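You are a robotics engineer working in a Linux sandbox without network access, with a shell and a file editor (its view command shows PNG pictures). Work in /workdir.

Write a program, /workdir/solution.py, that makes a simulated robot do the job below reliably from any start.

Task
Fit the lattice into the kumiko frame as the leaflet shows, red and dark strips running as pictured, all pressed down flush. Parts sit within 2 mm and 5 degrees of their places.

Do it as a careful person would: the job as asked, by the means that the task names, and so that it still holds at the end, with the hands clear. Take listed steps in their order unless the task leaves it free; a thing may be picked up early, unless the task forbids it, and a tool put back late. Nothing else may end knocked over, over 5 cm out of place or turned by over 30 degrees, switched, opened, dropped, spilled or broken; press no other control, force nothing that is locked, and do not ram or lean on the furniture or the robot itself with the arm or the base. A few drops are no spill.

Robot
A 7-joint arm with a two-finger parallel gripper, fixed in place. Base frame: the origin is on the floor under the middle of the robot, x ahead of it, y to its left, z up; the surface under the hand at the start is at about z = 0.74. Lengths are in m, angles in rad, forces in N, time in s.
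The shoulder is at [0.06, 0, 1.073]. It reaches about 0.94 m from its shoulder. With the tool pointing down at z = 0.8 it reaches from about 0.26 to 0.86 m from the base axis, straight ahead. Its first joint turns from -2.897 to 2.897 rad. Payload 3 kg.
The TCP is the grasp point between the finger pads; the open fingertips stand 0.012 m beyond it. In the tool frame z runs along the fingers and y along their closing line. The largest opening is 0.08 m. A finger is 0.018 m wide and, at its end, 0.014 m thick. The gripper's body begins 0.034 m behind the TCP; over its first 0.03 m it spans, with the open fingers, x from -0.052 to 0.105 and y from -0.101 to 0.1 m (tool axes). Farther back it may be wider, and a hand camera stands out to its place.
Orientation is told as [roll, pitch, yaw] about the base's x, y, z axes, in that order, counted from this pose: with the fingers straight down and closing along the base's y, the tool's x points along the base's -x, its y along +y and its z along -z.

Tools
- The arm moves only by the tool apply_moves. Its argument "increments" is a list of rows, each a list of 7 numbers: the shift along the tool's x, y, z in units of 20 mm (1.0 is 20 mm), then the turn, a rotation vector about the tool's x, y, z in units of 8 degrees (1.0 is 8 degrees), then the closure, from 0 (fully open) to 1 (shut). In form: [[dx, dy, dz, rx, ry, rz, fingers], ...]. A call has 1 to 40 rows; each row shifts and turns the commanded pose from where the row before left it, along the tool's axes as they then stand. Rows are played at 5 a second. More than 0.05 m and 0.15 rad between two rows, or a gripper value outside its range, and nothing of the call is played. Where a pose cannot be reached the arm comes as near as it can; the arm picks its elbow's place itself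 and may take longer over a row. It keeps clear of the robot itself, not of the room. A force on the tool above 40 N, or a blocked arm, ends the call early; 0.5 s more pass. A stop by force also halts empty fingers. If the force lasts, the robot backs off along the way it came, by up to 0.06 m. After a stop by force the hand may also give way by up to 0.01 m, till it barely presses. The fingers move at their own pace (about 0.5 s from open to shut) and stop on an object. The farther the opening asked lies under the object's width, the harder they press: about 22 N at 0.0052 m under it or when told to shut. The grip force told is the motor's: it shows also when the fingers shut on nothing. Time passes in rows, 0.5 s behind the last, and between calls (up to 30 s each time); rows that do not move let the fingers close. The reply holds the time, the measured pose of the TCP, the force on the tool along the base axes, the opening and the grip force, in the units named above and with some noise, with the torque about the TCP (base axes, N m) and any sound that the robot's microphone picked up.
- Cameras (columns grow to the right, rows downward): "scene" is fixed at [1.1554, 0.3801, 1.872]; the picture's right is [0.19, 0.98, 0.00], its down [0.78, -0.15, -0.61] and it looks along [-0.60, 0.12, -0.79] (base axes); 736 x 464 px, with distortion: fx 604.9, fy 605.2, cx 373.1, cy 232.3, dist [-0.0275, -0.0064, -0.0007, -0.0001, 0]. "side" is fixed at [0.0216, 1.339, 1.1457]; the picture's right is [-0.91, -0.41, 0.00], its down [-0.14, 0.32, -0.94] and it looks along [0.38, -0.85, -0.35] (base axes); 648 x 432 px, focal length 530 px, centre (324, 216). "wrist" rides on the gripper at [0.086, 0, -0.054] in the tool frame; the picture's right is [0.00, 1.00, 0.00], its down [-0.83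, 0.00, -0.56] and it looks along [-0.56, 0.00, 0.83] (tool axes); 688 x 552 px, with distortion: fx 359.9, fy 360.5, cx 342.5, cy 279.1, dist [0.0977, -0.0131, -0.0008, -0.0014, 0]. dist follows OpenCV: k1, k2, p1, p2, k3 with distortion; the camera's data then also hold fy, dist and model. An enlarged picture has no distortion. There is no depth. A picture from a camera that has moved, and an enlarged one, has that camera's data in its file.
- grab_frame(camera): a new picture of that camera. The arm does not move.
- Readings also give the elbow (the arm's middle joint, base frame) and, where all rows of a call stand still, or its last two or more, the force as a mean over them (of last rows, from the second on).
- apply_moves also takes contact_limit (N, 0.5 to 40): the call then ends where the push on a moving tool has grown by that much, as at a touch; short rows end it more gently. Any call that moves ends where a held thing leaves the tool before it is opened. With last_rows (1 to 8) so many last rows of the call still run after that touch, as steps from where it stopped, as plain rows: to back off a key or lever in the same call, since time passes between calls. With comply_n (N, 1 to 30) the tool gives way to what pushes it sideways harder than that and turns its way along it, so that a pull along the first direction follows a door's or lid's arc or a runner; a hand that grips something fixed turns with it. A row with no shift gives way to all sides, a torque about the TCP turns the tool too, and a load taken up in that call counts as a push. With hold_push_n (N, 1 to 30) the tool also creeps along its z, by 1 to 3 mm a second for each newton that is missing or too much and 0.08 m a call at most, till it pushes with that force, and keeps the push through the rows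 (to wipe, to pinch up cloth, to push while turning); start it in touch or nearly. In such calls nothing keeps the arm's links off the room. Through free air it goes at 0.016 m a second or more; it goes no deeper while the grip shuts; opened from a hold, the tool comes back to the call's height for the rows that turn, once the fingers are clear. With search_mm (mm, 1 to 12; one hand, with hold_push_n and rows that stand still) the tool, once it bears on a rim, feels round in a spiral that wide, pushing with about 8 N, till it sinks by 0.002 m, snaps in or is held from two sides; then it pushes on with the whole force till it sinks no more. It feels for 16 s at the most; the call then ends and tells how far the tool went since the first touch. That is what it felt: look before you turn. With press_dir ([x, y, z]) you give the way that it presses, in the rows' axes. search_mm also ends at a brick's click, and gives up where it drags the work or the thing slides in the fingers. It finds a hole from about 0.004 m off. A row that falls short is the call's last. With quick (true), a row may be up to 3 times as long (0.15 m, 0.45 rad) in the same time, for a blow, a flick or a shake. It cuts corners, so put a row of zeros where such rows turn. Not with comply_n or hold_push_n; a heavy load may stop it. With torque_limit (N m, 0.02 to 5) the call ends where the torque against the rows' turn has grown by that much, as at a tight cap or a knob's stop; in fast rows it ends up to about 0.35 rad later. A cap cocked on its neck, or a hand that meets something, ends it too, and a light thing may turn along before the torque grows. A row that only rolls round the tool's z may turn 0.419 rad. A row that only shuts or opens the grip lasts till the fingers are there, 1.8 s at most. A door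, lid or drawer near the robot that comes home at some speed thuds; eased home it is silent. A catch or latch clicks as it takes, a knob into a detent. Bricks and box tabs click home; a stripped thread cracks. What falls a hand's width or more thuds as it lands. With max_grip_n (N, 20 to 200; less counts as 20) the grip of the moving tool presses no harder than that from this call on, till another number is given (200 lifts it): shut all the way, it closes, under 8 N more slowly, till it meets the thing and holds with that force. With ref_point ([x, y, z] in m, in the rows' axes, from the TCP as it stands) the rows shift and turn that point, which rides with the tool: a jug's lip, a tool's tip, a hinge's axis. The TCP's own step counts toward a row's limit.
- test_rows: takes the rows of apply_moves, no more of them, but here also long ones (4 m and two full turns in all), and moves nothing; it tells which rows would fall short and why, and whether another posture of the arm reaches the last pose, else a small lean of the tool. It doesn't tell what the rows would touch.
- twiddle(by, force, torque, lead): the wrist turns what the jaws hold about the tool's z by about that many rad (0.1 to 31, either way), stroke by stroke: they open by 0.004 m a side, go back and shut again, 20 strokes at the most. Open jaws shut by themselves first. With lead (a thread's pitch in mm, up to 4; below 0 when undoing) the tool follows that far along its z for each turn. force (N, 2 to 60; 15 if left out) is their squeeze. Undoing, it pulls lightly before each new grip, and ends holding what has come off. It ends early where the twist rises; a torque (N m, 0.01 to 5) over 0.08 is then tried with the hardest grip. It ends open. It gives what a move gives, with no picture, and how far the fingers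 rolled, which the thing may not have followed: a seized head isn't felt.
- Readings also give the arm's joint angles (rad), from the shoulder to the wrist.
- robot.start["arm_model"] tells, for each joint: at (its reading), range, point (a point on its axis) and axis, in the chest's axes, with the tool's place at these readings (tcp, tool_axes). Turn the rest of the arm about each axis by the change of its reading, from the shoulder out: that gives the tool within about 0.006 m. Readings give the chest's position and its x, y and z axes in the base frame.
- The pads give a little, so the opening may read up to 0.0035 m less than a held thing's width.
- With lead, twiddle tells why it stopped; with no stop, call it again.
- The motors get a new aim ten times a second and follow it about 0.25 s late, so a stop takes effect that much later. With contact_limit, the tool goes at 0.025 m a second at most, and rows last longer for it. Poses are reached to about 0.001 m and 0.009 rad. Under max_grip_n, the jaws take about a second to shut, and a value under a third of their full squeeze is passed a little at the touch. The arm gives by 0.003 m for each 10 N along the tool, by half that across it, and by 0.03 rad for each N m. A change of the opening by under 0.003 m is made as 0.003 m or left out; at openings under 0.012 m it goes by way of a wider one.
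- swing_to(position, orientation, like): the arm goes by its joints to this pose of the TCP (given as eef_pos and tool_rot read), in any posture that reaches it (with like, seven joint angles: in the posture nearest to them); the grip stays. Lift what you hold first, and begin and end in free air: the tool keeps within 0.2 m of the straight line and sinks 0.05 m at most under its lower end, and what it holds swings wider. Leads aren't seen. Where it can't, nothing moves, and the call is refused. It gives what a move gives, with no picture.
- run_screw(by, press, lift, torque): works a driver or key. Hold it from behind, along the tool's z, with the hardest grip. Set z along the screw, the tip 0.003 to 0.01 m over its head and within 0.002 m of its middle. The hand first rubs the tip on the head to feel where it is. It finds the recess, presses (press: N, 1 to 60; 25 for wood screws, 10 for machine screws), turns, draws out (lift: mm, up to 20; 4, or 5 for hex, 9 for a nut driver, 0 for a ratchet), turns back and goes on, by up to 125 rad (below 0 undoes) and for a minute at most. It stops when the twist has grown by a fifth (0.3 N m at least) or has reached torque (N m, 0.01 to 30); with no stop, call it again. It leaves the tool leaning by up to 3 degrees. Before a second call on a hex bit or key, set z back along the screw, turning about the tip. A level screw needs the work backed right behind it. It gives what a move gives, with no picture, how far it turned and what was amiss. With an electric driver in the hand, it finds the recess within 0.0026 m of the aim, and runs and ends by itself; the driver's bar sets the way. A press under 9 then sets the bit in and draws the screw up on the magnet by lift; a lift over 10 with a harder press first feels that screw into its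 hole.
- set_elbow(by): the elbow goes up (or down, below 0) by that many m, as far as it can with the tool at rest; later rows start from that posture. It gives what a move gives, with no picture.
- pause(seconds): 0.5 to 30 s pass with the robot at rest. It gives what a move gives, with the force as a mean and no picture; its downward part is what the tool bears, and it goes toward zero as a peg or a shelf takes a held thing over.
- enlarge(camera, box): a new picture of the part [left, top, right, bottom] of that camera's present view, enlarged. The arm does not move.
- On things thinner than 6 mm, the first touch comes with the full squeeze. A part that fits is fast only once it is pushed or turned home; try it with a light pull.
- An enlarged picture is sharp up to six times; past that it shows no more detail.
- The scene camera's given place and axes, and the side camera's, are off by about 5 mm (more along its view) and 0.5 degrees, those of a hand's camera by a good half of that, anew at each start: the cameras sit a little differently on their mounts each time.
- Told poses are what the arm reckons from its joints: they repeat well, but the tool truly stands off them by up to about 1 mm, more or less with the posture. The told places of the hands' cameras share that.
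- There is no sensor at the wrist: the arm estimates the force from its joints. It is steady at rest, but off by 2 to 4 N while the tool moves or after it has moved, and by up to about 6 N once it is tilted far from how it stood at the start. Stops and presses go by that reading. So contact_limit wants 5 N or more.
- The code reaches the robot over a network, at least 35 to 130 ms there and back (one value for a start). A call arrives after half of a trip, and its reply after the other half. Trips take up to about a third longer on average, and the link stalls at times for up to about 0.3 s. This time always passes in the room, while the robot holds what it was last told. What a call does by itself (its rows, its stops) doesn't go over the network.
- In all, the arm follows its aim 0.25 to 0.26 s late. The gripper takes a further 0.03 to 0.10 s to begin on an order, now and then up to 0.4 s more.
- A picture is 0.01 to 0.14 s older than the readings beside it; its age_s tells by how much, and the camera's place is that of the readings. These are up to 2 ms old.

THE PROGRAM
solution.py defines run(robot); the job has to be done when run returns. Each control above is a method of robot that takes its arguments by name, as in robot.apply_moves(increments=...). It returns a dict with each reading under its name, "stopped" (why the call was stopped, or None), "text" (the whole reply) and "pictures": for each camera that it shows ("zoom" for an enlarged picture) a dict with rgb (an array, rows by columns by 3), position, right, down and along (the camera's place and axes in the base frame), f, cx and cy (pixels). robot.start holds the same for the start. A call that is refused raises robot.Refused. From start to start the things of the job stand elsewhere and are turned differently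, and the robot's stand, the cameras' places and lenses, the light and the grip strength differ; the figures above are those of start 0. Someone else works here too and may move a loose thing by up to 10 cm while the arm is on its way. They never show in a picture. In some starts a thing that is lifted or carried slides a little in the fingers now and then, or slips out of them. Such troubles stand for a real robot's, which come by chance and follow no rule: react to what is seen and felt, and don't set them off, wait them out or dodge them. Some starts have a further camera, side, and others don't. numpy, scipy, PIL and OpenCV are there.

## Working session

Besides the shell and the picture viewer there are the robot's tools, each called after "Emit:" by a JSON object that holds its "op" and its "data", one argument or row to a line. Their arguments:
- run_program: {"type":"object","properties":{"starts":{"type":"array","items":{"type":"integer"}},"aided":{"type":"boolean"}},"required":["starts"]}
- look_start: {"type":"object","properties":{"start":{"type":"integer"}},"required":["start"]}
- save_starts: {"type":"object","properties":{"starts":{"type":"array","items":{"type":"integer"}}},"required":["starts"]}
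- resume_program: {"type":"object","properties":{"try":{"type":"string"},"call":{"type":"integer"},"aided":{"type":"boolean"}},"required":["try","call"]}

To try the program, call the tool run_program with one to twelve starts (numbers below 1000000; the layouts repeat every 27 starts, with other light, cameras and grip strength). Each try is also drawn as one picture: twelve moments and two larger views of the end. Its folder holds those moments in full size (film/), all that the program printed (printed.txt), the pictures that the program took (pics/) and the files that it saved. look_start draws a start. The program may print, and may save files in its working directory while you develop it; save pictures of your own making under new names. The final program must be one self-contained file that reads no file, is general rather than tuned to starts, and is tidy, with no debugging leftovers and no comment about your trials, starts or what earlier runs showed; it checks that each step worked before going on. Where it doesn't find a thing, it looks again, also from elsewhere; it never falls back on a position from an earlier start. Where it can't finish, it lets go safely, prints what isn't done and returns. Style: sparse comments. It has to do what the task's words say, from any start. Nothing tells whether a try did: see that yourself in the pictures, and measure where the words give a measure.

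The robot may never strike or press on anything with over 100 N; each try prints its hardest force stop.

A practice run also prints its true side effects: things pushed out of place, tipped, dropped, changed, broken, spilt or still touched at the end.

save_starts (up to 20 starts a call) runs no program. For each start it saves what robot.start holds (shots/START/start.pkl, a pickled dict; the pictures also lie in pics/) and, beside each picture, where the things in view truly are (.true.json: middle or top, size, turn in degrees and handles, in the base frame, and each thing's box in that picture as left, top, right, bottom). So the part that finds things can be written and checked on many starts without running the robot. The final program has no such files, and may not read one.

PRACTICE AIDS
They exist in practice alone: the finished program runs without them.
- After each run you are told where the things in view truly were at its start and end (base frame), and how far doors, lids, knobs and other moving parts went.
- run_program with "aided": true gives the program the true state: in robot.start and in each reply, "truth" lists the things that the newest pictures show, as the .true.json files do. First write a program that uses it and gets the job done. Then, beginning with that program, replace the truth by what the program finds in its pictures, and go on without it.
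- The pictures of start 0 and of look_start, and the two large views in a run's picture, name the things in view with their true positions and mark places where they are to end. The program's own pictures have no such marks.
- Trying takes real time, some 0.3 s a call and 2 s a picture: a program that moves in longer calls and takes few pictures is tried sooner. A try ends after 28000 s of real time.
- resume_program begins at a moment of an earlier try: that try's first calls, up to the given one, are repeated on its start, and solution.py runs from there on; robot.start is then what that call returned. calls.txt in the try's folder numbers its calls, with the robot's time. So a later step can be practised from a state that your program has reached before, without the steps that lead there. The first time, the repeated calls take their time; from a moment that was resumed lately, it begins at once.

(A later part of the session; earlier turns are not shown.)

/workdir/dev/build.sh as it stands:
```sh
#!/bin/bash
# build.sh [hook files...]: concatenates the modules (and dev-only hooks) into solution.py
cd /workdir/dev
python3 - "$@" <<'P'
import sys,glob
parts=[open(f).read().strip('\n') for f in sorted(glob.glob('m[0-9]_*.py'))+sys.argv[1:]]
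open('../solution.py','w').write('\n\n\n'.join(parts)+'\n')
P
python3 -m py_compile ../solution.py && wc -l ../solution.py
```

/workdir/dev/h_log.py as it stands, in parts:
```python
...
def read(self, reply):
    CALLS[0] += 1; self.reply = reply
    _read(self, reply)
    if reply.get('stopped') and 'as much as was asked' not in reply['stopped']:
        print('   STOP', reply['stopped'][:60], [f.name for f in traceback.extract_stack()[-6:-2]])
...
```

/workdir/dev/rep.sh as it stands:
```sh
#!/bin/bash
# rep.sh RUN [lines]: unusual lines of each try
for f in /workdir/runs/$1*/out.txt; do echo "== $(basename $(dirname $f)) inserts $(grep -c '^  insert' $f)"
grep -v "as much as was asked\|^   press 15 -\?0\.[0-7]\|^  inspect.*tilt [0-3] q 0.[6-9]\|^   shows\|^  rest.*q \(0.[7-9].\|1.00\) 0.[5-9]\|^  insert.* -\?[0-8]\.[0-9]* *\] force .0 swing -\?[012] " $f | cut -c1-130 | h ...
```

```bash
cd /workdir/dev; cat m6_room.py m7_grasp.py m8_hold.py
```

```text
def whiteness(rgb):
    rg, gb, light = np.moveaxis(hues(rgb), -1, 0)
    return (rg > -0.17) & (rg + gb < 0.3) & (light > np.log(70))


def leaflet_face(foot):
    return foot @ Pose(R=turn(X * (90 * DEG - LEAFLET_LEAN)))


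def leaflet_foot(kit):
    return kit @ Pose([0, MAT_SHIFT + MAT_HALF[1] + 0.018, TABLE_Z])


def share_white(views, points):
    """For each row of points, the share of their sightings that is white."""
    white, seen = 0, 0
    for view in views:
        pixels = view.project(points)
        shown = view.shows(pixels)
        white = white + (whiteness(sample(view.smooth, pixels)) & shown).sum(-1)
        seen = seen + shown.sum(-1)
    return white / (seen + 10)


def face_leaflet(views, kit):
    """The kit, turned so that v points to the leaflet."""
    def score(pose):
        sheet = plane_grid(leaflet_face(leaflet_foot(pose)), np.linspace(-0.19, 0.19, 30), np.linspace(0.02, 0.29, 20))
        return sum(share_white([view], sheet.reshape(-1, 3)) for view in views)

    return max((kit, kit @ level((0, 0, 0), np.pi)), key=score)


def find_leaflet(views, foot):
    """Refines the leaflet's place by its white border."""
    def border(inset):
        side = np.linspace(0.01, LEAFLET_SLOPE - 0.01, 20)
        lines = [np.c_[0 * side + s * (LEAFLET_HALF - inset), side, 0 * side] for s in (-1, 1)]
        across = np.linspace(-0.2, 0.2, 40)
        return np.concatenate(lines + [np.c_[across, 0 * across + inset, 0 * across]])

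    for shift, swing, count in ((0.12, 0.2, 8), (0.02, 0.04, 4), (0.006, 0.012, 3)):
        steps = np.linspace(-1, 1, 2 * count + 1)
        options = [foot @ level((a * shift, b * shift, 0), c * swing) for a, b, c in itertools.product(steps, repeat=3)]
        inner, outer = (np.array([leaflet_face(o).out(points) for o in options])
                        for points in (border(s * max(shift / count, 4 * MM)) for s in (1, -1)))
        foot = options[np.argmax(share_white(views, inner) - share_white(views, outer))]
    return foot


HAND = Boxes(HAND_BLOCKS)


def margins(pose, carried, obstacles):
    """Room to spare for the fingers with what they carry, then the hand, then the arm."""
    yield carried.gaps(pose, obstacles).min()
    yield HAND.gaps(pose, obstacles).min() - 3 * MM
    centres, radii = arm_balls(pose)
    yield (obstacles.distances(centres).min(1) - radii).min() - 6 * MM


def clear(pose, carried, obstacles, need):
    return all(margin >= least for margin, least in zip(margins(pose, carried, obstacles), np.broadcast_to(need, 3)))


class Room:
    """What is known to stand where, and how the hand gets around it."""

    def __init__(self, arm):
        self.arm = arm
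        self.kit = self.leaflet = None
        self.loose, self.fitted = [], []

    def fixtures(self):
        rim = FRAME_HALF + 0.011
        boxes = [block((-2, -2, TABLE_Z - 0.2), (2, 2, TABLE_Z), self.kit),
                 block((*-MAT_HALF, TABLE_Z), (*MAT_HALF, MAT_Z), self.kit @ Pose(Y * MAT_SHIFT)),
                 block((-LEAFLET_HALF - 0.004, -0.002, -0.006), (LEAFLET_HALF + 0.004, LEAFLET_SLOPE + 0.004, 0.003),
                       leaflet_face(self.leaflet)),
                 block((-LEAFLET_HALF, 0.14, 0), (LEAFLET_HALF, 0.2, 0.24), self.leaflet),
                 block((*-FRAME_HALF, MAT_Z), (*FRAME_HALF, -HEIGHT), self.kit)]
        for out, along, outer, _ in frame_sides():
            wide = along * (along[:2] @ FRAME_HALF)
            boxes.append(block(OPENING_HALF * out - wide + MAT_Z * Z, outer * out + wide, self.kit))
        for signs in itertools.product((-1, 1), repeat=2):
            boxes.append(block((*(rim - 0.05) * signs, MAT_Z), (*rim * signs, -9 * MM), self.kit))
        return boxes

    def obstacles(self, but=None):
        return Boxes(self.fixtures() + [part.box for part in self.loose + self.fitted if part is not but])

    def travel(self, goal, load=None, stride=0.04, rest=0):
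        """Goes to goal by a low, free way; load is the held part's box in the hand's axes."""
        arm, obstacles = self.arm, self.obstacles()
        carried = Boxes(finger_blocks(max(arm.gap, arm.opening)) + ([load] if load else []))
        at_start, at_goal = (np.array(list(margins(end, carried, obstacles))) - np.array([0.5, 1, 3]) * MM for end in (arm.aim, goal))
        reach = min(spare_reach(arm.aim), 0) - 1 * MM

        def raised(pose, height):
            return pose.shifted(Z * max(self.kit.p[2] + height - pose.p[2], 0))

        def upright(pose):
            return hand(pose.p, heading(pose))

        def drawn_in(pose):
            u, v, z = self.kit.into(pose.p)
            p = self.kit.out([u, min(v, -0.02), z])
            out = (p - SHOULDER) * (1, 1, 0)
            return Pose(p - out * max(1 - 0.68 / np.linalg.norm(out), 0), pose.R)

        def free(way, need):
            poses = [pose for a, b in zip(way, way[1:]) for pose in glide(a, b, 0.015)]
            return all(spare_reach(pose) > reach for pose in poses) and all(clear(pose, carried, obstacles, need) for pose in poses)

        for wish, height in itertools.product(np.array([(6, 12, 30), (5, 5, 8), (2, 2, 0)]) * MM, (0.03, 0.06, 0.13, 0.2, 0.3)):
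            a, b = raised(arm.aim, height), raised(goal, height)
            need = np.clip(np.minimum(at_start, at_goal), (0, 0, -6 * MM), wish)
            if not free([arm.aim, a], np.minimum(need, at_start)):
                continue
            for middle in ([], [drawn_in(a), drawn_in(b)], [upright(drawn_in(a)), upright(drawn_in(b))]):
                way = [a, *middle, b, goal]
                if free(way, need):
                    arm.raise_elbow()
                    way = [pose for last, pose in zip([arm.aim] + way, way) if distance(last, pose) > 1e-6]
                    if not arm.go(*way, stride=stride, rest=rest):
                        raise Trouble(f"stopped on the way: {arm.stopped}")
                    return arm.raise_elbow()
        raise Trouble("no free way for the hand")

    def viewpoint(self, eye, targets, spread):
        """A free hand pose with the camera near eye and all targets in view, clear of the fingers."""
        obstacles, fingers = self.obstacles(), Boxes(finger_blocks(FULL_GAP))
        now = heading(self.arm.aim)
        options = []
        for pull, yaw, pitch in itertools.product((0, 0.04, 0.08, 0.14), now + np.arange(12) * 30 * DEG, (0, 12, 23, 34)):
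            R = hand((0, 0, 0), yaw, pitch * DEG).R
            pose = Pose(eye - pull * unit((eye - SHOULDER) * (1, 1, 0)) - R @ CAMERA.p, R)
            x, y, z = (pose @ CAMERA).into(targets).T
            if np.all((abs(x) < 1.4 * spread * z) & (y > (-0.1 - spread) * z) & (y < min(spread - 0.1, 0.27) * z)):
                options.append((abs(heading(pose) - now) + 40 * pull + 0.01 * pitch, pose))
        for _, pose in sorted(options, key=lambda option: option[0]):
            if spare_reach(pose) > 0.012 and clear(pose, fingers, obstacles, (0.015, 0.02, 0.035)):
                return pose
        return None

    def view(self, eye, targets, spread=0.54):
        pose = self.viewpoint(eye, targets, spread)
        if pose is None:
            return []
        self.travel(pose, rest=1)
        return [self.arm.picture()]

    def locate(self):
        """Finds the kit and the leaflet, and how the wrist camera sits."""
        arm = self.arm
        arm.grip(FULL_GAP)
        arm.go(arm.aim.shifted(Z * max(1.08 - arm.aim.p[2], 0.005)))
        picture = arm.robot.grab_frame(camera="scene")["pictures"]["scene"]
        scene = View(picture, gains=balancing_gains(View(picture), (0.5, 0.1), 0.75))
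        hint = find_kit(scene, (0.5, 0.1), 0.75)
        spots = [] if hint is None else [hint.p]
        spots += [SHOULDER + 0.6 * turn(Z * a * DEG) @ X for a in (0, 40, -40, 80, -80)]
        for spot in spots:
            pose = hand((*spot[:2], 1.08), bearing(spot), 25 * DEG)
            arm.go(pose.shifted(0.03 * pose.R[:, 2] * (1, 1, 0)), rest=1)
            picture = arm.robot.grab_frame(camera="wrist")["pictures"]["wrist"]
            arm.gains = balancing_gains(View(picture), spot, 0.4)
            first = arm.framed(picture)
            kit = find_kit(first, spot, 0.4)
            if kit is not None:
                break
        else:
            raise Trouble("the frame is not in view")
        self.kit = face_leaflet([scene, first], kit)
        self.leaflet = leaflet_foot(self.kit)
        views = [first]
        for angle, pitch, height in ((-1, 0, 0.13), (0, 34, 0.14), (0.8, 0, 0.12), (2.6, 0, 0.13)):
            self.travel(hand(self.kit.p + Z * height, bearing(self.kit.p) + angle, pitch * DEG), rest=1)
            views.append(arm.picture())
        self.kit, arm.mount, quality = calibrate(views, self.kit)
        if quality < 0.6:
            raise Trouble("the frame's edges are not found")
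        for view in views:
            view.pose = view.told.nudged(arm.mount)
        return views

    def sweep(self, side):
        """Views from above that cover the mat and its surroundings; side (1 or -1) picks one of two rounds."""
        stops = [(0.42, 0.06), (0.3, -0.1), (0.17, 0.08), (0, -0.1), (-0.17, 0.08), (-0.3, -0.1), (-0.42, 0.06)]
        if self.kit.into(self.arm.aim.p)[0] < 0:
            stops.reverse()
        views = []
        for u, v in stops:
            views += self.view(self.kit.out([u, side * v, 0.3]), self.kit.out([0.95 * u, 0.5 * side * v, MAT_Z]), 0.2)
        return views

    def circle(self, part):
        """Three close views of the whole part."""
        along, views = turn(Z * part.pose.yaw), []
        ends = part.pose.out(np.array([-X, X]) * (part.half[0] + 0.012))
        for x, y in ((-0.02, -0.06), (0.05, 0), (-0.02, 0.06)):
            for height in (0.13, 0.17, 0.22) if part.kind.point else (0.19, 0.25, 0.3):
                view = self.view(part.pose.p + along @ (x, y, height), ends)
                views += view
                if view:
                    break
        return views

    def search(self, views, centre, half):
        """The loose parts in the views."""
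        found = find_parts([self.prepare(view) for view in views], self.kit, centre, half)
        return [part for part in found if not any(np.linalg.norm(part.pose.p - done.pose.p) < 3 * MM
                                                  and abs(part.pose.R[:, 0] @ done.pose.R[:, 0]) > 0.99 for done in self.fitted)]

    def prepare(self, view):
        """Marks what the leaflet hides and what stands out in a view."""
        _, mat, sheet, prop, panel, *oak = self.fixtures()
        view.hide([sheet, prop], 4 * MM)
        top = mat[0] @ Pose(Z * mat[1][2]), (mat[1] - 3 * MM) * (1, 1, 0)
        label = block((*LABEL[0], MAT_Z), (*LABEL[1], MAT_Z), self.kit)
        wood = view.covered(oak + [label] + [part.box for part in self.fitted], 1.5 * MM)
        view.hide([part.box for part in self.fitted if part.kind.point], 1 * MM)
        mark_foreground(view, view.covered([top]), ~view.covered([mat], 3 * MM), view.covered([panel]), wood)
        return view
Pinch = namedtuple("Pinch", "pose gap held across roomy")
PAD = np.array([(x, 0, z) for x in np.linspace(-8.5, 8.5, 18) for z in np.linspace(-5.5, 11.5, 18)]) * MM
ENDS, FACES, EDGES = range(3)
SHUT = Boxes(finger_blocks(0))


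def pad_contact(part, held, across):
    """Square millimetres of each pad that bear on a part held in this pose."""
    if across != ENDS:
        return np.all(abs(held.into(PAD)) <= part.half, 1).sum()
    band = part.half * (2, 0.4, 1)
    return 2 * min(np.all(abs(held.into(PAD + side * part.half[0] * Y)) <= band, 1).sum() for side in (-1, 1))


def pinch(part, obstacles, depth, across, side, offset=0.0, pitch=0.0, roll=0.0, twist=0.0):
    """A grip along one of the part's axes, or None; with roll or twist the closing fingers turn the part."""
    closing = side * part.pose.R[:, across]
    down = unit(closing[2] * closing - Z)
    along = np.cross(closing, down)
    swing = turn(Z * twist) @ turn(along * roll)
    R = swing @ np.stack([along, closing, down], 1) @ turn(Y * pitch)
    grip = part.pose.p + offset * along
    toe = np.array([np.clip(-R[2, 0] * 0.08, -FINGER_HALF, FINGER_HALF), 0, TIP])
    pose = Pose(grip + down * (depth - half_rise(part)) - R @ toe + 0.45 * toe[0] * along, R)
    if spare_reach(pose) < 1.5 * MM:
        return None
    width = (2 * part.half[across] + 2 * FINGER_HALF * np.sin(abs(twist))) / np.cos(twist) + HEIGHT * np.sin(abs(roll))
    turns = twist and across != ENDS
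    after = part.pose if across == ENDS else Pose(grip - swing @ (offset * along), swing @ part.pose.R)
    for roomy, spare, rise in itertools.product((True, False), (10 * MM, 5 * MM), np.array([0, 0.8, 1.6, 2.6, 4, 5.5]) * MM):
        raised, gap = pose.shifted(Z * rise), min(width + spare, FULL_GAP)
        held = raised.inverse() @ after
        if pad_contact(part, held, across) < 14:
            continue
        fingers, need = Boxes(finger_blocks(gap, roomy * 1.5 * MM)), np.array([0.6, 0.6 + 3 * roomy, 15 * roomy]) * MM
        if all(clear(step, fingers, obstacles, need) for step in (raised.shifted(Z * 0.7 * MM), backed(raised, 0.02))):
            swept = [Pose(grip, turn(Z * twist * t)) @ part.pose.shifted(-grip) for t in (0.33, 0.67, 1)]
            return None if turns and not slides_free(part, swept, obstacles) else Pinch(raised, gap, held, across, roomy)
    return None


def slides_free(part, poses, obstacles):
    body = Boxes([(Pose(), part.half)])
    return all(body.gaps(pose.shifted(Z * 2.5 * MM), obstacles).min() > 0.5 * MM for pose in poses)


def square_pinches(part, obstacles):
    """Grips from straight above that suit for fitting; a bar's end comes to lie under the camera."""
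    if part.tilt > 5 * DEG:
        return []
    offset = 0 if part.kind.point else part.half[0] - 0.075
    depth = 7.5 * MM if part.kind is DARK else 8.5 * MM
    options = [pinch(part, obstacles, depth, FACES, side, offset) for side in (1, -1)]
    return [p for p in options if p and p.roomy and p.held.p[2] < TIP - depth + HEIGHT / 2 + 1 * MM]


def flat_pinches(part, obstacles):
    """Grips from straight above across the middle of a part that lies flat."""
    if abs(part.pose.R[2, 1]) < np.cos(5 * DEG):
        return []
    options = [pinch(part, obstacles, part.kind.thick, EDGES, side) for side in (1, -1)]
    return [p for p in options if p and p.roomy and p.held.p[2] < TIP - part.half[1] + 1.2 * MM]


def any_pinches(part, obstacles, daring):
    """Grips, the plainest first; daring 0 keeps the hand near upright, 1 leans it far, 2 squeezes in, 3 twists."""
    pitches = np.array([0, -8, 8, -15, 15, -20, 22, -24, 30, 35, 40, 46] if daring else [0, -15, 15]) * DEG
    rolls = np.array([0, -9, 9, -18, 18][:5 if daring else 3] if stands(part) else [0]) * DEG
    twists = np.array([0, -20, 20, -40, 40] if daring > 2 else [0]) * DEG
    offsets = np.linspace(-1, 1, 9 if daring and not part.kind.point else 5) * (part.half[0] - 0.014)
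    options = list(itertools.product([FACES if stands(part) else EDGES], (1, -1), offsets, pitches, rolls, twists))
    if part.kind.point:
        offsets = np.array([0] if stands(part) else [0, -3, 3, -6, 6]) * MM
        options += itertools.product([ENDS], (1, -1), offsets, pitches, [0], twists / 4)

    def awkward(option):
        across, _, offset, pitch, roll, twist = option
        weight = 4 if across == ENDS else 1
        return 0.6 * (across == ENDS) + abs(pitch) + 2 * abs(roll) + weight * (8 * abs(offset) + 2 * abs(twist))

    tight = []
    for option in sorted(options, key=awkward):
        found = pinch(part, obstacles, 10.5 * MM if stands(part) else part.kind.thick, *option)
        if found:
            found.pose.dbg = option
            if found.roomy:
                yield found
            else:
                tight.append(found)
    if daring > 1:
        yield from tight


TIP_CORNERS = np.array([(x, y, TIP) for x in (-FINGER_HALF, FINGER_HALF) for y in (-0.014, 0.014)])
Shove = namedtuple("Shove", "start shift end on_top")


def can_move(start, shift, obstacles):
    path = [start.shifted(Z * 0.025)] + [start.shifted(t * shift) for t in (0, 0.33, 0.67, 1)]
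    return all(spare_reach(step) > 1.5 * MM and clear(step, SHUT, obstacles, np.array([1, 3, 8]) * MM) for step in path)


def pushers(part, contact, way):
    """Poses of the shut fingers behind a point on the part."""
    body = Boxes([part.box])
    bottom = part.pose.p[2] + part.pose.R[2, 0] * part.pose.into(contact)[0] - half_rise(part)
    leans = [(0, 0), (-12, 0), (12, 0), (0, 12), (0, -12), (-20, 0), (22, 0), (0, 20), (0, -20), (32, 0)]
    for rise, (pitch, roll), quarter in itertools.product((1.5 * MM, 4 * MM)[:1 + stands(part)], leans, range(4)):
        R = hand((0, 0, 0), part.pose.yaw + quarter * 90 * DEG, pitch * DEG, roll * DEG).R
        corners = TIP_CORNERS @ R.T
        start = Pose(np.r_[contact[:2] - corners.mean(0)[:2], bottom + rise - corners[:, 2].min()], R)
        while SHUT.gaps(start, body).min() < 3 * MM:
            start = start.shifted(-way * MM)
        yield start


def draggers(part, way):
    """Poses of the shut fingertips on top of the part, ahead of its middle."""
    ahead = part.pose.R[:, 0] @ way
    yaws = (0, 180, 90, 270) if stands(part) else (0, 180, 90, 270, 30, 150, -30, 210, 60, 120, -60)
    for lean, along, yaw in itertools.product((0, 12, 22, 30, 38), (0.35, 0.65), yaws):
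        contact = part.pose.out(X * along * ahead * part.half[0]) + Z * half_rise(part)
        R = turn(Z * bearing(contact)) @ turn(Y * -lean * DEG) @ hand((0, 0, 0), yaw * DEG).R
        corners = TIP_CORNERS @ R.T
        yield Pose(contact - corners[corners[:, 2] < corners[:, 2].min() + 0.1 * MM].mean(0), R)


def possible_shoves(room, part):
    """Pushes and drags that the hand can make; a push beside the middle, by lever, turns the part."""
    obstacles, flat = room.obstacles(but=part), levelled(part, room.kit)
    along = turn(Z * flat.yaw) @ X
    moves = [(0, 0), (90, 0), (90, -0.75), (90, 0.75)] + [(15, 0), (-15, 0)] * (not stands(part))
    for far, (angle, lever), sign in itertools.product((0.025, 0.04, 0.06, 0.09), moves, (-1, 1)):
        way, arm = sign * turn(Z * angle * DEG) @ along, lever * part.half[0]
        steps = far * np.linspace(0.25, 1, 4)
        poses = [flat.shifted(way * step) for step in steps]
        if lever:
            radius = np.copysign(np.hypot(arm, part.half[0]), arm)
            pivot = flat.p + (arm - radius) * along
            poses = [Pose(pivot, turn(Z * np.arctan(sign * step / radius))) @ flat.shifted(-pivot) for step in steps]
            if far > 0.55 * abs(radius):
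                continue
        ground = floor_level(room.kit.into([flat.p, poses[-1].p]))
        if ground[1] < ground[0] or not slides_free(part, poses, obstacles):
            continue
        options = []
        if angle in (0, 90):
            contact = flat.p + arm * along - (angle == 0) * part.half[0] * way
            options += [Shove(start, way * (far + 3 * MM), poses[-1], False) for start in pushers(part, contact, way)]
        if not lever and (angle == 0 or not stands(part)):
            options += [Shove(start, way * far, poses[-1], True) for start in draggers(part, way)]
        yield from itertools.islice((shove for shove in options if can_move(shove.start, shove.shift, obstacles)), 1)


def shoves(room, part):
    """The pushes and drags after which the part can be gripped, those that lead to plain grips first."""
    obstacles = room.obstacles(but=part)
    for daring, options in enumerate(itertools.tee(possible_shoves(room, part), 3)):
        yield from (shove for shove in options if any(any_pinches(Part(part.kind, shove.end), obstacles, daring)))
FINE = {kind: part_edges(kind, 0.7 * MM, True) for kind in KINDS}


def held_edges(part, camera):
    """Groups of a held part's edges that the camera sees past the fingers; both poses are in the hand's axes."""
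    edges = FINE[part.kind]
    at, way = part.pose.out(edges.at), abs(unit(edges.step))
    facing = (np.einsum("nkj,nj->nk", edges.faces, unit(part.pose.into(camera.p) - edges.at)) > 0).any(1)
    ahead, on_top = at[:, 0] > 0.016, edges.at[:, 2] > HEIGHT / 2 - 0.3 * MM
    at_end, sparse = abs(edges.at[:, 0]) > part.half[0] - 3 * MM, np.arange(len(at)) % 3 == 0
    across = way[:, 1] > 0.5
    sides = sparse & ((way[:, 0] > 0.9) & (ahead | on_top & (at[:, 0] < -0.04)) | (way[:, 2] > 0.9) & at_end & ahead)
    foot = ahead & across & at_end & ~on_top
    tops = across & on_top & (ahead | (abs(edges.at[:, 1]) < 1.7 * MM))
    return [picked(edges, keep & facing) for keep in (sides, foot, tops)]


def support(views, edges, pose, shifts):
    """For each shift of a body, how clearly its edges show in the views."""
    total, count = 0, 1
    for view in views:
        at = pose.out(edges.at) + shifts[:, None]
        pixels = view.project(at)
        along = view.project(at[0] + edges.step @ pose.R.T) - pixels[0]
        step = unit(along[:, ::-1] * (1, -1) + 1e-9) * np.maximum(0.2 * MM / view.pixel_size(at[0]), 1)[:, None]
        a, b = (np.sqrt(sample(view.smooth, pixels + side * step)) for side in (1, -1))
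        seen = view.shows(pixels)
        total, count = total + (np.tanh(np.linalg.norm(a - b, axis=-1)) * seen).sum(1), count + seen.sum(1)
    return total / count


def unmasked(view):
    view = copy.copy(view)
    view.hidden = 0 * view.hidden
    return view


def fit_held(views, part):
    """Where a part that rests level sits in the hand, and how well that fits the views."""
    tcp = views[0].tcp
    camera = tcp.inverse() @ views[0].pose
    bare = [unmasked(view) for view in views]
    best = Part(part.kind, part.pose, 0.0)
    for slid in (0, -4, 4, -8, 8, -12, 12):
        shifts = plane_grid(Pose(R=tcp.R), (slid + np.arange(-2.2, 2.3, 0.2)) * MM, np.arange(-2.4, 2.5, 0.2) * MM).reshape(-1, 3)
        options = []
        for roll in (0, -0.025, 0.025, -0.05, 0.05, -0.075, 0.075):
            rolled = Part(part.kind, part.pose @ Pose(R=turn(X * roll)))
            score = np.prod([support(bare, edges, tcp @ rolled.pose, shifts) for edges in held_edges(rolled, camera)], 0)
            options.append((score.max() * (1 - abs(roll)), rolled.pose.shifted(shifts[score.argmax()] @ tcp.R)))
        guess = Part(part.kind, max(options, key=lambda option: option[0])[1])
        sights = [Sight(view, edges, view.smooth) for edges in held_edges(guess, camera) for view in bare]
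        pose, counts = fit_body(sights, tcp @ guess.pose, [0.0005, 0.0005, 0.0001, 0.015, 0.005, 0.002], np.array([0.5, 0.4, 0.4]) * MM)
        quality = min(share(group) for group in np.split(counts, 3)) - 0.01 * abs(slid)
        if quality > best.quality:
            best = Part(part.kind, tcp.inverse() @ pose, quality)
        if best.quality > 0.65:
            break
    return best


def shows_fitted(view, part):
    """Whether the view shows the top of such a part in this pose."""
    edges = OUTLINES[part.kind]
    sights = [Sight(view, picked(edges, edges.at[:, 2] > HEIGHT / 2 - 0.3 * MM), view.smooth)]
    pose, counts = fit_body(sights, part.pose, [0.001, 0.001, 0.0003, 0.005, 0.005, 0.01], np.array([2, 1.3, 0.9, 0.7]) * MM)
    print('   shows', part.kind.name, counts, colour_of(Part(part.kind, pose), [view]), np.round(part.pose.into(pose.p) * 1e3, 1))
    return share(counts) > 0.6 and colour_of(Part(part.kind, pose), [view]) == part.kind.colour


def fit_frame(views, kit, bars):
    sights = [Sight(view, frame_rim(bars), view.smooth) for view in views]
    kit, counts = fit_body(sights, kit, [0.002, 0.002, 0.001, 0.003, 0.003, 0.01], np.array([2.5, 1.8, 1, 0.7, 0.5]) * MM)
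    return kit, share(counts)
```

```bash
cd /workdir/dev; cat m9_job.py
```

```text
def places():
    """The lattice in kit axes, in the order of the leaflet."""
    z, cell = -HEIGHT / 2, (OPENING_HALF + BAR_AT + LONG.thick / 2) / 2
    found = [Part(LONG, level((0, at, z), 0)) for at in (-BAR_AT, BAR_AT)]
    found += [Part(SHORT, level((at, 0, z), 90 * DEG)) for at in (-BAR_AT, BAR_AT)]
    for kind, slant in ((RED, 45 * DEG), (DARK, -45 * DEG)):
        for u, v in ((0, 0), (1, 1), (-1, 1), (-1, -1), (1, -1)):
            found.append(Part(kind, level((u * cell, v * cell, z), slant * (1 if u == v else -1))))
    return found


HALF_TURN = level((0, 0, 0), np.pi)
OVERHANG = 2.5 * MM
FLOOR = Boxes([block((-1, -1, -1), (1, 1, 0))])
BRINK = Edges([(-0.1 * X, 0.1 * X, Y, Z)], 3 * MM)


def winding(pose):
    return abs(heading(pose) - bearing(pose.p) - WIND_MIDDLE)


class Handler:
    """Finds loose parts and gets them into the fingers."""

    def __init__(self, room):
        self.room, self.arm = room, room.arm
        self.held = self.width = None
        self.setbacks = []

    def inspect(self, part):
        """Looks at a part from close by and notes what lies around it; returns the part as it is now, or None."""
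        room = self.room
        for _ in range(3):
            centre, views = part.pose.p, room.circle(part)
            found = [p for p in room.search(views, room.kit.into(centre), (0.13, 0.13))
                     if all(sum(view.shows(view.project(p.spine(2))) for view in views) > 1)]
            room.loose = found + [p for p in room.loose if p is not part and not any(p.overlaps(new) for new in found)]
            same = [p for p in found if p.kind.colour == part.kind.colour and np.linalg.norm(p.pose.p - centre) < 0.05]
            if not same:
                print('  inspect: no', part.kind.name, np.round(room.kit.into(centre) * 1e3), 'q %.2f' % part.quality, len(LOG))
                return None
            part = min(same, key=lambda p: np.linalg.norm(p.pose.p - centre))
            print('  inspect', part.kind.name, np.round(room.kit.into(part.pose.p) * 1e3), 'tilt %.0f q %.2f' % (part.tilt / DEG, part.quality), len(LOG))
            if np.linalg.norm(part.pose.p - centre) < 0.015 and part.quality > 0.55:
                break
        return part

    def approach(self, part, pose):
        """Comes near to pose and makes sure that the part is still there."""
        self.room.travel(pose, rest=1)
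        view = self.arm.picture()
        _, counts = fit_body([Sight(view, OUTLINES[part.kind], view.smooth)], part.pose,
                             [0.001, 0.001, 0.0005, 0.03, 0.01, 0.01], np.array([1.5, 1, 0.8]) * MM)
        if counts[0, 1] > 8 and share(counts) < 0.4:
            raise Trouble(f"the {part.kind.name} has moved")

    def take(self, part, grip):
        arm = self.arm
        arm.opening = grip.gap
        self.approach(part, backed(grip.pose, 0.025))
        arm.settle(backed(grip.pose, 0.018), LOOSE)
        for force in (8, 13):
            if stands(part):
                arm.go(grip.pose, stride=0.005, contact_limit=force)
            else:
                arm.go(grip.pose.shifted(-Z * 4 * MM), stride=0.002, contact_limit=force)
            short = arm.tcp.into(grip.pose.p)
            if short[2] < (2 if stands(part) else 0.7) * MM:
                break
            print('  take short', np.round(short * 1e3, 1), force)
        if short[2] > 3 * MM or abs(short[1]) > 3 * MM:
            raise Trouble("the fingers met something")
        self.room.loose.remove(part)
        self.close_on(Part(part.kind, grip.held.shifted(short * (1, 0, 1))), grip.across)
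        self.lift(0.025)
        self.setbacks = [p for p in self.setbacks if np.linalg.norm(part.pose.p - p) > 0.02]

    def close_on(self, held, across):
        arm = self.arm
        arm.grip(0)
        arm.grip(0)
        self.held, self.width = held, arm.gap
        if abs(arm.gap + 0.7 * MM - 2 * held.half[across]) > (3.5 if across == ENDS else 1.5) * MM:
            print('  gap', arm.gap)
            self.release()
            raise Trouble(f"the {held.kind.name} is not in the fingers")

    def lift(self, height):
        done = self.arm.go(self.arm.aim.shifted(Z * height), stride=0.008)
        self.check_hold()
        if not done:
            raise Trouble(f"stopped while lifting: {self.arm.stopped}")

    def check_hold(self):
        if self.arm.gap < min(self.width - 3 * MM, 2 * MM) or self.arm.gap < self.width - 0.01:
            kind, self.held = self.held.kind, None
            raise Trouble(f"the {kind.name} slipped out")

    def release(self):
        arm = self.arm
        arm.grip(arm.gap + 6 * MM)
        self.held = None
        arm.go(backed(arm.aim, 0.025), stride=0.008)

    def free_spot(self):
        """A place on the mat where the held part can be put and then be gripped squarely, and the hand's pose for it."""
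        room, held = self.room, self.held
        now = self.arm.tcp @ held.pose
        obstacles, fingers = room.obstacles(), Boxes(finger_blocks(min(self.arm.gap + 8 * MM, FULL_GAP)))
        label = Boxes([block((*LABEL[0], MAT_Z), (*LABEL[1], 0), room.kit)])
        upright, rise, roll = stands(Part(held.kind, now)), half_rise(Part(held.kind, now)), lying(now)
        grid = itertools.product(np.arange(-0.36, 0.37, 0.03), np.arange(-0.12, 0.13, 0.03), np.arange(12) * 30 * DEG)
        spots = sorted((room.kit @ level((u, v, MAT_Z + rise), yaw) for u, v, yaw in grid), key=lambda s: distance(s @ roll, now))
        hold = roll @ held.pose.inverse()
        hold = hold.shifted(Z * max(-rise - fingers.gaps(hold, FLOOR).min(), 0))
        for margin in (0.03, 0.015, 0.006):
            zone = Boxes([(Pose(Z * 0.005), (held.half[0] + margin / 2, 0.012 + margin, 0.003))])
            for spot in spots:
                goal = spot @ hold
                corners = room.kit.into(spot.out(BOX_GRID[::6] * (held.half + 0.012)))
                if (floor_level(corners) != MAT_Z).any() or spare_reach(goal) < 8 * MM:
                    continue
                if min(zone.gaps(spot, obstacles).min(), zone.gaps(spot, label).min() + margin) < 0:
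                    continue
                if not clear(goal.shifted(Z * 2 * MM), fingers, obstacles, (1 * MM, 1 * MM, margin)):
                    continue
                grips = square_pinches(Part(held.kind, spot), obstacles) if upright else flat_pinches(Part(held.kind, spot @ roll), obstacles)
                if any(spare_reach(grip.pose) > 0.015 and clear(grip.pose, SHUT, obstacles, (-1, 0.01, 0.025)) for grip in grips):
                    return Part(held.kind, spot @ roll), goal
        raise Trouble("no free spot on the mat")

    def set_down(self):
        """Puts the held part on a free spot; one that stands upside down is then pushed over."""
        arm, room, held = self.arm, self.room, self.held
        part, goal = self.free_spot()
        room.travel(goal.shifted(Z * 0.02), held.box)
        arm.settle(goal.shifted(Z * 0.012), LOOSE)
        self.check_hold()
        for force in (7, 12):
            arm.go(goal.shifted(-Z * 0.005), stride=0.002, contact_limit=force)
            if arm.tcp.p[2] < goal.p[2] + 1.5 * MM:
                break
        self.release()
        if part.tilt > 135 * DEG:
            over = hand(part.pose.p + Z * (TIP + 3.5 * MM), part.pose.yaw)
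            over = min((over, over @ HALF_TURN), key=winding)
            arm.opening = 0.03
            room.travel(over, stride=0.01)
            arm.go(over.shifted(over.R[:, 1] * 0.022), stride=0.003, contact_limit=10)
            arm.go(arm.aim.shifted(Z * 0.025))
            part.pose = part.pose.shifted(over.R[:, 1] * 0.012) @ Pose(R=turn(X * 90 * DEG))
        room.loose.append(part)
        return part

    def free_ledge(self):
        """A pose for the held flat part on the mat's edge, with its lower edge sticking out past its balance."""
        room, held = self.room, self.held
        now = self.arm.tcp @ held.pose
        up, ledges = np.sign(now.R[2, 1]) * Z, []
        for out, along, *_ in frame_sides():
            reach = along[:2] @ MAT_HALF - held.half[0] - 0.01
            for at in np.linspace(-reach, reach, int(reach / 0.015) + 1):
                p = out * (abs(out[:2]) @ MAT_HALF + OVERHANG) + at * along + (0, MAT_SHIFT, MAT_Z + held.half[1])
                ledges.append(room.kit @ Pose(p, np.stack([np.cross(up, -out), up, -out], 1)))
        obstacles, fingers = room.obstacles(), Boxes(finger_blocks(HEIGHT + 10 * MM))
        others = Boxes([part.box for part in room.loose] + room.fixtures()[2:])
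        for margin in (0.04, 0.012):
            body = Boxes([(Pose(), held.half + (0.008, 0.005, margin))])
            for ledge in sorted(ledges, key=lambda ledge: distance(ledge, now)):
                goal = ledge @ held.pose.inverse()
                if spare_reach(goal) > margin and body.gaps(ledge, others).min() > 0 \
                        and clear(goal.shifted(Z * 5 * MM), fingers, obstacles, (3 * MM, 5 * MM, margin)):
                    return ledge
        raise Trouble("no free place at the mat's edge")

    def stand_up(self):
        """Lets the held flat part tip over the mat's edge between the fingers and takes it again, upright."""
        arm, held = self.arm, self.held
        held.pose.p[2] = TIP - held.half[1]
        ledge = self.free_ledge()
        out = -ledge.R[:, 2]
        self.room.travel((ledge @ held.pose.inverse()).shifted(Z * 0.025 - 0.025 * out), held.box, rest=1)
        view = arm.picture()
        view.hide([(arm.tcp @ held.pose, held.half)], 2 * MM)
        brink = Pose(ledge.p - OVERHANG * out - Z * held.half[1], np.stack([np.cross(out, Z), out, Z], 1))
        green = Sight(view, BRINK, -hues(view.smooth)[..., 0].astype(np.float32))
        found, counts = fit_body([green], brink, [1e-4, 0.003, 1e-4, 1e-3, 1e-3, 0.005], np.array([2.5, 1.5, 1]) * MM)
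        if share(counts) > 0.5:
            ledge = found @ brink.inverse() @ ledge
        goal = ledge @ held.pose.inverse()
        arm.settle(goal.shifted(Z * 4 * MM), LOOSE / 2)
        self.check_hold()
        arm.go(goal.shifted(Z * 0.3 * MM), stride=0.002, rest=1)
        e = goal.into(arm.tcp.p)
        arm.grip(HEIGHT + 3.5 * MM)
        print('  stand_up brink', np.round(brink.into(found.p) * 1e3, 2), counts, 'at', np.round(e * 1e3, 2), len(LOG))
        upright = level(ledge.p + Z * (TABLE_Z - MAT_Z - held.half[1] + HEIGHT / 2), ledge.yaw)
        self.close_on(Part(held.kind, goal.inverse() @ upright), FACES)
        self.lift(0.03)

    def restage(self, part, daring, skip=0):
        """Moves a part to a free spot by whatever grip it offers; None if it offers none."""
        grips = list(itertools.islice(any_pinches(part, self.room.obstacles(but=part), daring), skip + 1))
        if not grips:
            return None
        print('  stage', part.kind.name, np.round(grips[-1].pose.dbg, 3), grips[-1].roomy)
        self.take(part, grips[-1])
        return self.set_down()

    def shove(self, part):
        """Pushes or drags a part to where it can be gripped; None if there is no way to."""
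        arm, shove = self.arm, next(shoves(self.room, part), None)
        if shove is None:
            return None
        print('  shove', part.kind.name, np.round(shove.shift @ self.room.kit.R * 1e3), shove.on_top)
        arm.opening = 0
        self.approach(part, shove.start.shifted(Z * 0.025))
        if shove.on_top:
            arm.go(shove.start.shifted(-Z * 8 * MM), stride=0.002, contact_limit=8)
            print('   on top', np.round((arm.tcp.p - shove.start.p) * 1e3, 1))
            pressed = shove.start.shifted(Z * (arm.tcp.p[2] - shove.start.p[2] - 2 * MM))
            arm.go(pressed, pressed.shifted(shove.shift), stride=0.003, rest=2)
            print('   dragged', np.round((arm.tcp.p - shove.start.p - shove.shift) * 1e3, 1), arm.reply['force'])
        elif arm.go(shove.start, stride=0.005, contact_limit=8):
            arm.go(shove.start.shifted(shove.shift), stride=0.004, contact_limit=10)
            arm.go(arm.aim.shifted(-unit(shove.shift) * 4 * MM))
        arm.go(arm.aim.shifted(Z * 0.025), stride=0.005)
        part.pose = shove.end
        return part

    def make_room(self, part):
        """Takes away a neighbour that may be in the fingers' way; None if there is none."""
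        room = self.room
        near = {other: Boxes([other.box]).distances(part.spine()).min() for other in room.loose if other is not part}
        for other in sorted(near, key=near.get):
            if near[other] < 0.05 and any(any_pinches(other, room.obstacles(but=other), 1)):
                other = self.inspect(other)
                if other:
                    self.restage(other, 1)
                return part
        return None

    def shift(self, part, setbacks):
        """Brings a part to a better place; after setbacks, other ways are tried first."""
        ways = [lambda: self.restage(part, 1, setbacks), lambda: self.shove(part), lambda: self.make_room(part),
                lambda: self.restage(part, 2, setbacks), lambda: self.restage(part, 3, setbacks)]
        first = setbacks // 2 % len(ways)
        for way in ways[first:] + ways[:first]:
            moved = way()
            if moved:
                return moved
        raise Trouble(f"no way to grip a {part.kind.name}")

    def setbacks_at(self, part):
        return sum(np.linalg.norm(part.pose.p - p) < 0.015 for p in self.setbacks)

    def on_frame(self, part):
        return np.all(abs(self.room.kit.into(part.spine())[:, :2]) < FRAME_HALF - 5 * MM, 1).any()

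    def choose(self, kind):
        """The part to deal with next: whatever lies on the frame, else the surest and easiest of this kind."""
        room = self.room
        strays = [p for p in room.loose if self.on_frame(p) and self.setbacks_at(p) < 4]
        own = sorted((p for p in room.loose if p.kind is kind), key=lambda p: -p.quality)
        needed = kind.count - sum(p.kind is kind for p in room.fitted)
        if not strays + own:
            raise Trouble(f"no {kind.name} is in sight")
        return strays[0] if strays else min(own, key=lambda p: (
            self.setbacks_at(p), p not in own[:needed], not square_pinches(p, room.obstacles(but=p)), p.tilt // (5 * DEG)))

    def fetch(self, kind):
        """Gets a part of this kind into the fingers, upright and gripped squarely."""
        room, part = self.room, None
        for _ in range(14):
            if part not in room.loose or part.kind is not kind:
                part = self.choose(kind)
            setbacks = self.setbacks_at(part)
            self.setbacks.append(part.pose.p)
            part = self.inspect(part)
            if part is None or part.kind is not kind and not self.on_frame(part):
                continue
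            obstacles = room.obstacles(but=part)
            grips = [grip for grip in square_pinches(part, obstacles) + flat_pinches(part, obstacles) if grip.roomy]
            if grips and setbacks < 2 and part.kind is kind:
                self.take(part, min(grips, key=lambda grip: winding(grip.pose)))
                if stands(part):
                    return
                self.stand_up()
                part = self.set_down()
            else:
                part = self.shift(part, setbacks)
        raise Trouble(f"the {kind.name} does not come to stand")


class Job:
    def __init__(self, robot):
        self.arm = Arm(robot)
        self.room = Room(self.arm)
        self.handler = Handler(self.room)
        self.todo = places()
        self.rounds = 0

    def survey(self):
        room = self.room
        views = [] if self.rounds else room.locate()
        self.arm.opening = FULL_GAP
        views += room.sweep((-1) ** self.rounds)
        if self.rounds:
            views += self.look_at_frame()
        self.rounds += 1
        room.leaflet = find_leaflet(views, room.leaflet)
        room.loose = room.search(views, np.zeros(3), (0.56, 0.32))
        print('survey', [sum(p.kind is k for p in room.loose) for k in KINDS], 'leaflet', np.round(room.kit.into(room.leaflet.p) * 1e3), len(LOG))

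    def look_at_frame(self):
        kit = self.room.kit
        return [view for u, v in ((-0.05, -0.04), (0, 0.03), (0.05, -0.04)) for view in self.room.view(kit.out([u, v, 0.2]), kit.p, 0.2)]

    def over(self, place, height, along=0.0):
        """The hand pose with the fingertips this high over a place."""
        pose = hand(self.room.kit.out(place.pose.out(X * along) * (1, 1, 0) + Z * (TIP + height)), (self.room.kit @ place.pose).yaw)
        return min((pose, pose @ HALF_TURN), key=lambda option: abs(heading(option) - heading(self.arm.aim)) + (spare_reach(option) < 0) * 9)

    def rest_on_rim(self, seat, force):
        """Rests the held part just beside its seat, which levels it, and measures it and the frame there."""
        arm, room, held = self.arm, self.room, self.handler.held
        aside = 4.5 * MM if held.kind.point else 8 * MM
        goal = room.kit @ seat @ Pose([0, aside, HEIGHT]) @ held.pose.inverse()
        room.travel(goal.shifted(Z * 0.012), held.box)
        arm.settle(goal.shifted(Z * 0.008), LOOSE)
        touched = not arm.go(goal.shifted(-Z * 0.01), stride=0.002, contact_limit=force)
        arm.play([arm.aim] * 2)
        self.handler.check_hold()
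        if not touched:
            raise Trouble("the part did not touch the frame")
        views = [arm.picture(), arm.picture(arm.tcp.out(held.pose.p + X * held.half[0])[None], 0.018)]
        body = arm.tcp @ held.pose
        for view in views:
            view.hide([(body, held.half + (0.006, 0.001, 0.003))], 1.5 * MM)
        kit, quality = fit_frame(views, room.kit, self.bars())
        local = kit.inverse() @ body
        body = kit @ level((*local.p[:2], HEIGHT / 2), local.yaw)
        seen = fit_held(views, Part(held.kind, arm.tcp.inverse() @ body))
        print('  rest %d q %.2f %.2f' % (len(LOG) - 2, quality, seen.quality), np.round((seen.pose.p - held.pose.p) * 1e3, 1), np.round(turn_of(held.pose.R.T @ seen.pose.R) / DEG, 1), arm.gap)
        if quality < 0.5 or seen.quality < 0.25:
            return None
        self.handler.held = seen
        return kit

    def insert(self, place):
        """Lowers the held part into its place as far as the fingers let it, lets go and presses it home."""
        arm, handler = self.arm, self.handler
        seat = min((place.pose, place.pose @ HALF_TURN), key=lambda s: winding(self.room.kit @ s @ handler.held.pose.inverse()))
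        for attempt, aside in enumerate((0, 0.3 * MM, -0.3 * MM)):
            kit = self.rest_on_rim(seat, 15 if attempt else 9)
            arm.go(arm.aim.shifted(Z * 4 * MM), stride=0.002)
            if kit is None:
                continue
            goal = kit @ seat @ Pose(Y * aside) @ handler.held.pose.inverse()
            arm.settle(goal.shifted(Z * (HEIGHT + 2 * MM)))
            handler.check_hold()
            for force in (10, 20):
                arm.go(goal.shifted(-Z * force * 0.4 * MM), stride=0.0015, contact_limit=force)
                proud = arm.tcp.p[2] - goal.p[2]
                if place.kind is DARK or not 2.5 * MM < proud < 10 * MM:
                    break
            handler.check_hold()
            print('  insert', place.kind.name, np.round(goal.into(arm.tcp.p) * 1e3, 2), 'force', force, CALLS, len(LOG) - 1)
            if proud < (10.5 if place.kind is DARK else 3) * MM:
                held, there = handler.held, goal.shifted(Z * proud)
                handler.release()
                if self.press(place):
                    return
                arm.opening = 0.016
                self.room.travel(there.shifted(Z * 0.025), rest=3)
                arm.go(there.shifted(-Z * MM), stride=0.003, contact_limit=8)
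                handler.close_on(held, FACES)
            handler.lift(HEIGHT + 0.012 - proud)
        raise Trouble(f"the {place.kind.name} does not go in")

    def press(self, place):
        """Presses a part down with the shut fingers; True if it then sits flush."""
        arm = self.arm
        arm.opening = 0
        for along in (0,) if place.kind.point else (-0.056, 0.056):
            pose = self.over(place, 0, along)
            self.room.travel(pose.shifted(Z * 0.02), rest=2)
            for force in (15, 25, 32):
                arm.go(pose.shifted(-Z * (force * 0.3 + 3) * MM), stride=0.002, contact_limit=force)
                proud = arm.tcp.p[2] - pose.p[2]
                print('   press', force, round(proud * 1e3, 2), arm.reply.get('sounds'))
                if proud < 0.8 * MM:
                    break
            arm.go(pose.shifted(Z * 0.02))
            if abs(proud) > 1.5 * MM:
                return False
        return True

    def bars(self):
        return [self.room.kit.into(part.pose.p) for part in self.room.fitted if not part.kind.point]

    def is_filled(self, place):
        for height in (0.06, 0.1):
            self.room.travel(self.over(place, height), rest=1)
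            view = self.arm.picture()
            kit, quality = fit_frame([view], self.room.kit, self.bars())
            if shows_fitted(view, Part(place.kind, (kit if quality > 0.5 else self.room.kit) @ place.pose)):
                return True
        return False

    def put_away(self):
        """Empties the hand and draws it back."""
        arm, handler = self.arm, self.handler
        if handler.held and arm.gap > 2 * MM:
            handler.width = arm.gap
            handler.lift(0.02)
            handler.set_down()
        handler.held = None
        arm.go(backed(arm.aim, 0.02))

    def fill(self, place):
        inserted, troubled = False, False
        for _ in range(8):
            try:
                if troubled:
                    self.put_away()
                    if inserted and self.is_filled(place) and self.press(place):
                        return
                    inserted = False
                    self.survey()
                self.handler.fetch(place.kind)
                inserted = True
                self.insert(place)
                if self.is_filled(place):
                    return
                raise Trouble(f"the {place.kind.name} is not seen in its place")
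            except (Trouble, self.arm.robot.Refused) as trouble:
                print(f"Trying again: {trouble}.", CALLS, len(LOG))
                troubled = True
        raise Trouble(f"a {place.kind.name} could not be fitted")

    def build(self):
        self.survey()
        while self.todo:
            self.fill(self.todo[0])
            place = self.todo.pop(0)
            self.room.fitted.append(Part(place.kind, self.room.kit @ place.pose))
        self.room.travel(self.over(places()[4], 0.15))


def run(robot):
    job = Job(robot)
    try:
        job.build()
        print("The lattice is fitted and pressed flush.")
    except (Trouble, robot.Refused) as trouble:
        print(f"Not done ({trouble}); still to fit: {', '.join(place.kind.name for place in job.todo)}.")
        job.put_away()
```

```bash
cd /workdir/dev; cat h_log.py h_run.py h_hard.py t_plan.py
```

```text
import pickle, time, traceback
np.set_printoptions(suppress=True, linewidth=200, precision=3)
LOG = []
_framed = Arm.framed
def framed(self, picture):
    view = _framed(self, picture)
    view.n = len(LOG)
    LOG.append(dict(pic={k: v for k, v in picture.items() if k != 'rgb'}, png=cv2.imencode('.png', picture['rgb'])[1], tcp=(self.tcp.p, self.tcp.R), gap=self.gap, mount=self.mount.copy()))
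    return view
Arm.framed = framed
def save_log(**more):
    pickle.dump(dict(views=LOG, **more), open('log.pkl', 'wb'))
def pr(p): return (p.p, p.R)

CALLS = [0]
_read = Arm.read
def read(self, reply):
    CALLS[0] += 1; self.reply = reply
    _read(self, reply)
    if reply.get('stopped') and 'as much as was asked' not in reply['stopped']:
        print('   STOP', reply['stopped'][:60], [f.name for f in traceback.extract_stack()[-6:-2]])
Arm.read = read
import builtins, io
OUT = io.StringIO()
def print(*a, **k):
    k.pop('file', None); builtins.print(*a, file=OUT, **k); open('out.txt', 'w').write(OUT.getvalue())
TRACK = []
_read2 = Arm.read
def read2(self, reply):
    _read2(self, reply); TRACK.append((self.tcp.p, self.tcp.R, reply.get('elbow'), reply.get('joint angles'), np.array(reply['force']), len(LOG)))
Arm.read = read2
_run = run
_init = Job.__init__
def init(self, robot):
    global JOB
    _init(self, robot); JOB = self
Job.__init__ = init
def run(robot):
    try:
        _run(robot)
    except Exception:
        print(traceback.format_exc())
    print('END', CALLS, JOB.arm.reply.get('clock'))
    save_log(kit=pr(JOB.room.kit or Pose()), leaflet=pr(JOB.room.leaflet or Pose()), mount=JOB.arm.mount, gains=JOB.arm.gains, track=TRACK)
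def build(self):
    self.survey()
    room, handler = self.room, self.handler
    hard = [p for p in room.loose if p.quality > 0.5 and not (stands(p) and any(any_pinches(p, room.obstacles(but=p), 0)))]
    print('hard', [(p.kind.name, np.round(room.kit.into(p.pose.p) * 1e3)[:2].tolist()) for p in hard])
    for target in hard:
        where = [target.pose.p]
        handler.choose = lambda kind: min((p for p in room.loose if p.kind is kind), key=lambda p: np.linalg.norm(p.pose.p - where[0]))
        for attempt in range(4):
            try:
                handler.fetch(target.kind)
                print('FETCHED', target.kind.name, attempt, CALLS, len(LOG))
                handler.set_down()
                break
            except (Trouble, self.arm.robot.Refused) as trouble:
                print(f"Trying again: {trouble}.", CALLS, len(LOG))
                self.put_away()
                self.survey()
    self.todo = []
Job.build = build
from t_parts import *
def world(s):
    T=truth(s);st=start(s)
    room=Room(Arm.__new__(Arm));k=find_kit(View(st['pictures']['scene'],gains=balancing_gains(View(st['pictures']['scene']),(.5,.1),.75)),(.5,.1),.75)
    A=k.p[1]>.2
    c=min([(.403,.566),(.474,.495),(.544,.424)] if A else [(x,y) for x in (.665,.715) for y in (-.015,-.065,-.115)],key=lambda c:np.linalg.norm(k.p[:2]-c))
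    room.kit=level((*c,.767),135*DEG if A else -90*DEG);room.leaflet=room.kit@Pose([0,.19,TABLE_Z])
    for t in T:
        if 'leaflet' in t['name']: room.leaflet=level((*t['centre'][:2],.74),t['yaw']*DEG)@Pose([0,-.0945,0])
    for t in T:
        if t['name'] in NAME:
            kind=NAME[t['name']];p=level(t['centre'],t['yaw']*DEG);roll=90*DEG if t['tilt']>45 else 0
            ends=floor_level(room.kit.into(Part(kind,p).spine(2)));pitch=0
            if t['tilt'] not in (0,90):
                pitch=-np.sign(ends[1]-ends[0])*(t['tilt']*DEG if t['tilt']<45 else np.arcsin((t['foot_top_z'][1]-.74-.007)/kind.length))
            room.loose.append(Part(kind,p@Pose(R=turn(Y*pitch)@turn(X*roll))))
    return room
def desc(g): return '%s o%d p%d r%d t%d'%('EFD'[g.across],g.pose.dbg[2]*1e3,*np.round(np.array(g.pose.dbg[3:])/DEG))
if __name__=='__main__':
  for s in map(int,sys.argv[1:]) if sys.argv[1:] else range(27):
    room=world(s);t0=time.time();out=[]
    for kind in KINDS:
      todo=[p for p in room.loose if p.kind is kind]
      for p in sorted(todo,key=lambda p:not square_pinches(p,room.obstacles(but=p))):
        ob=room.obstacles(but=p)
        if not square_pinches(p,ob):
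            g=next(any_pinches(p,ob,1),None);u,v,_=room.kit.into(p.pose.p)
            if g is None or abs(g.pose.dbg[3])>.4 or abs(g.pose.dbg[4])>.3:
                sh=next(shoves(room,p),None) if g is None else None
                g2=next(any_pinches(p,ob,3),None) if g is None else None
                out.append(f"{kind.name[:4]} t{p.tilt/DEG:.0f} u{u:.2f} v{v:.2f} r{np.linalg.norm((p.pose.p-SHOULDER)[:2]):.2f}: "+(desc(g) if g else 'none')+(' %s %s'%('DRAG' if sh.on_top else 'shove',np.round(sh.shift@room.kit.R*1e3)[:2]) if sh else '')+(' daring '+desc(g2)+('' if g2.roomy else ' tight') if g2 else ''))
        room.loose.remove(p)
    if out: print(s,'%.0fs'%(time.time()-t0),' | '.join(out))
```

```bash
cd /workdir/dev; python3 - <<'P'
import re
s=open('rep.sh').read()
s=s.replace(r'\] force .0 swing -\?[012] ', r'\] force 10 ')
open('rep.sh','w').write(s)
P
./build.sh h_log.py h_hard.py h_run.py
```

```text
1881 ../solution.py
```

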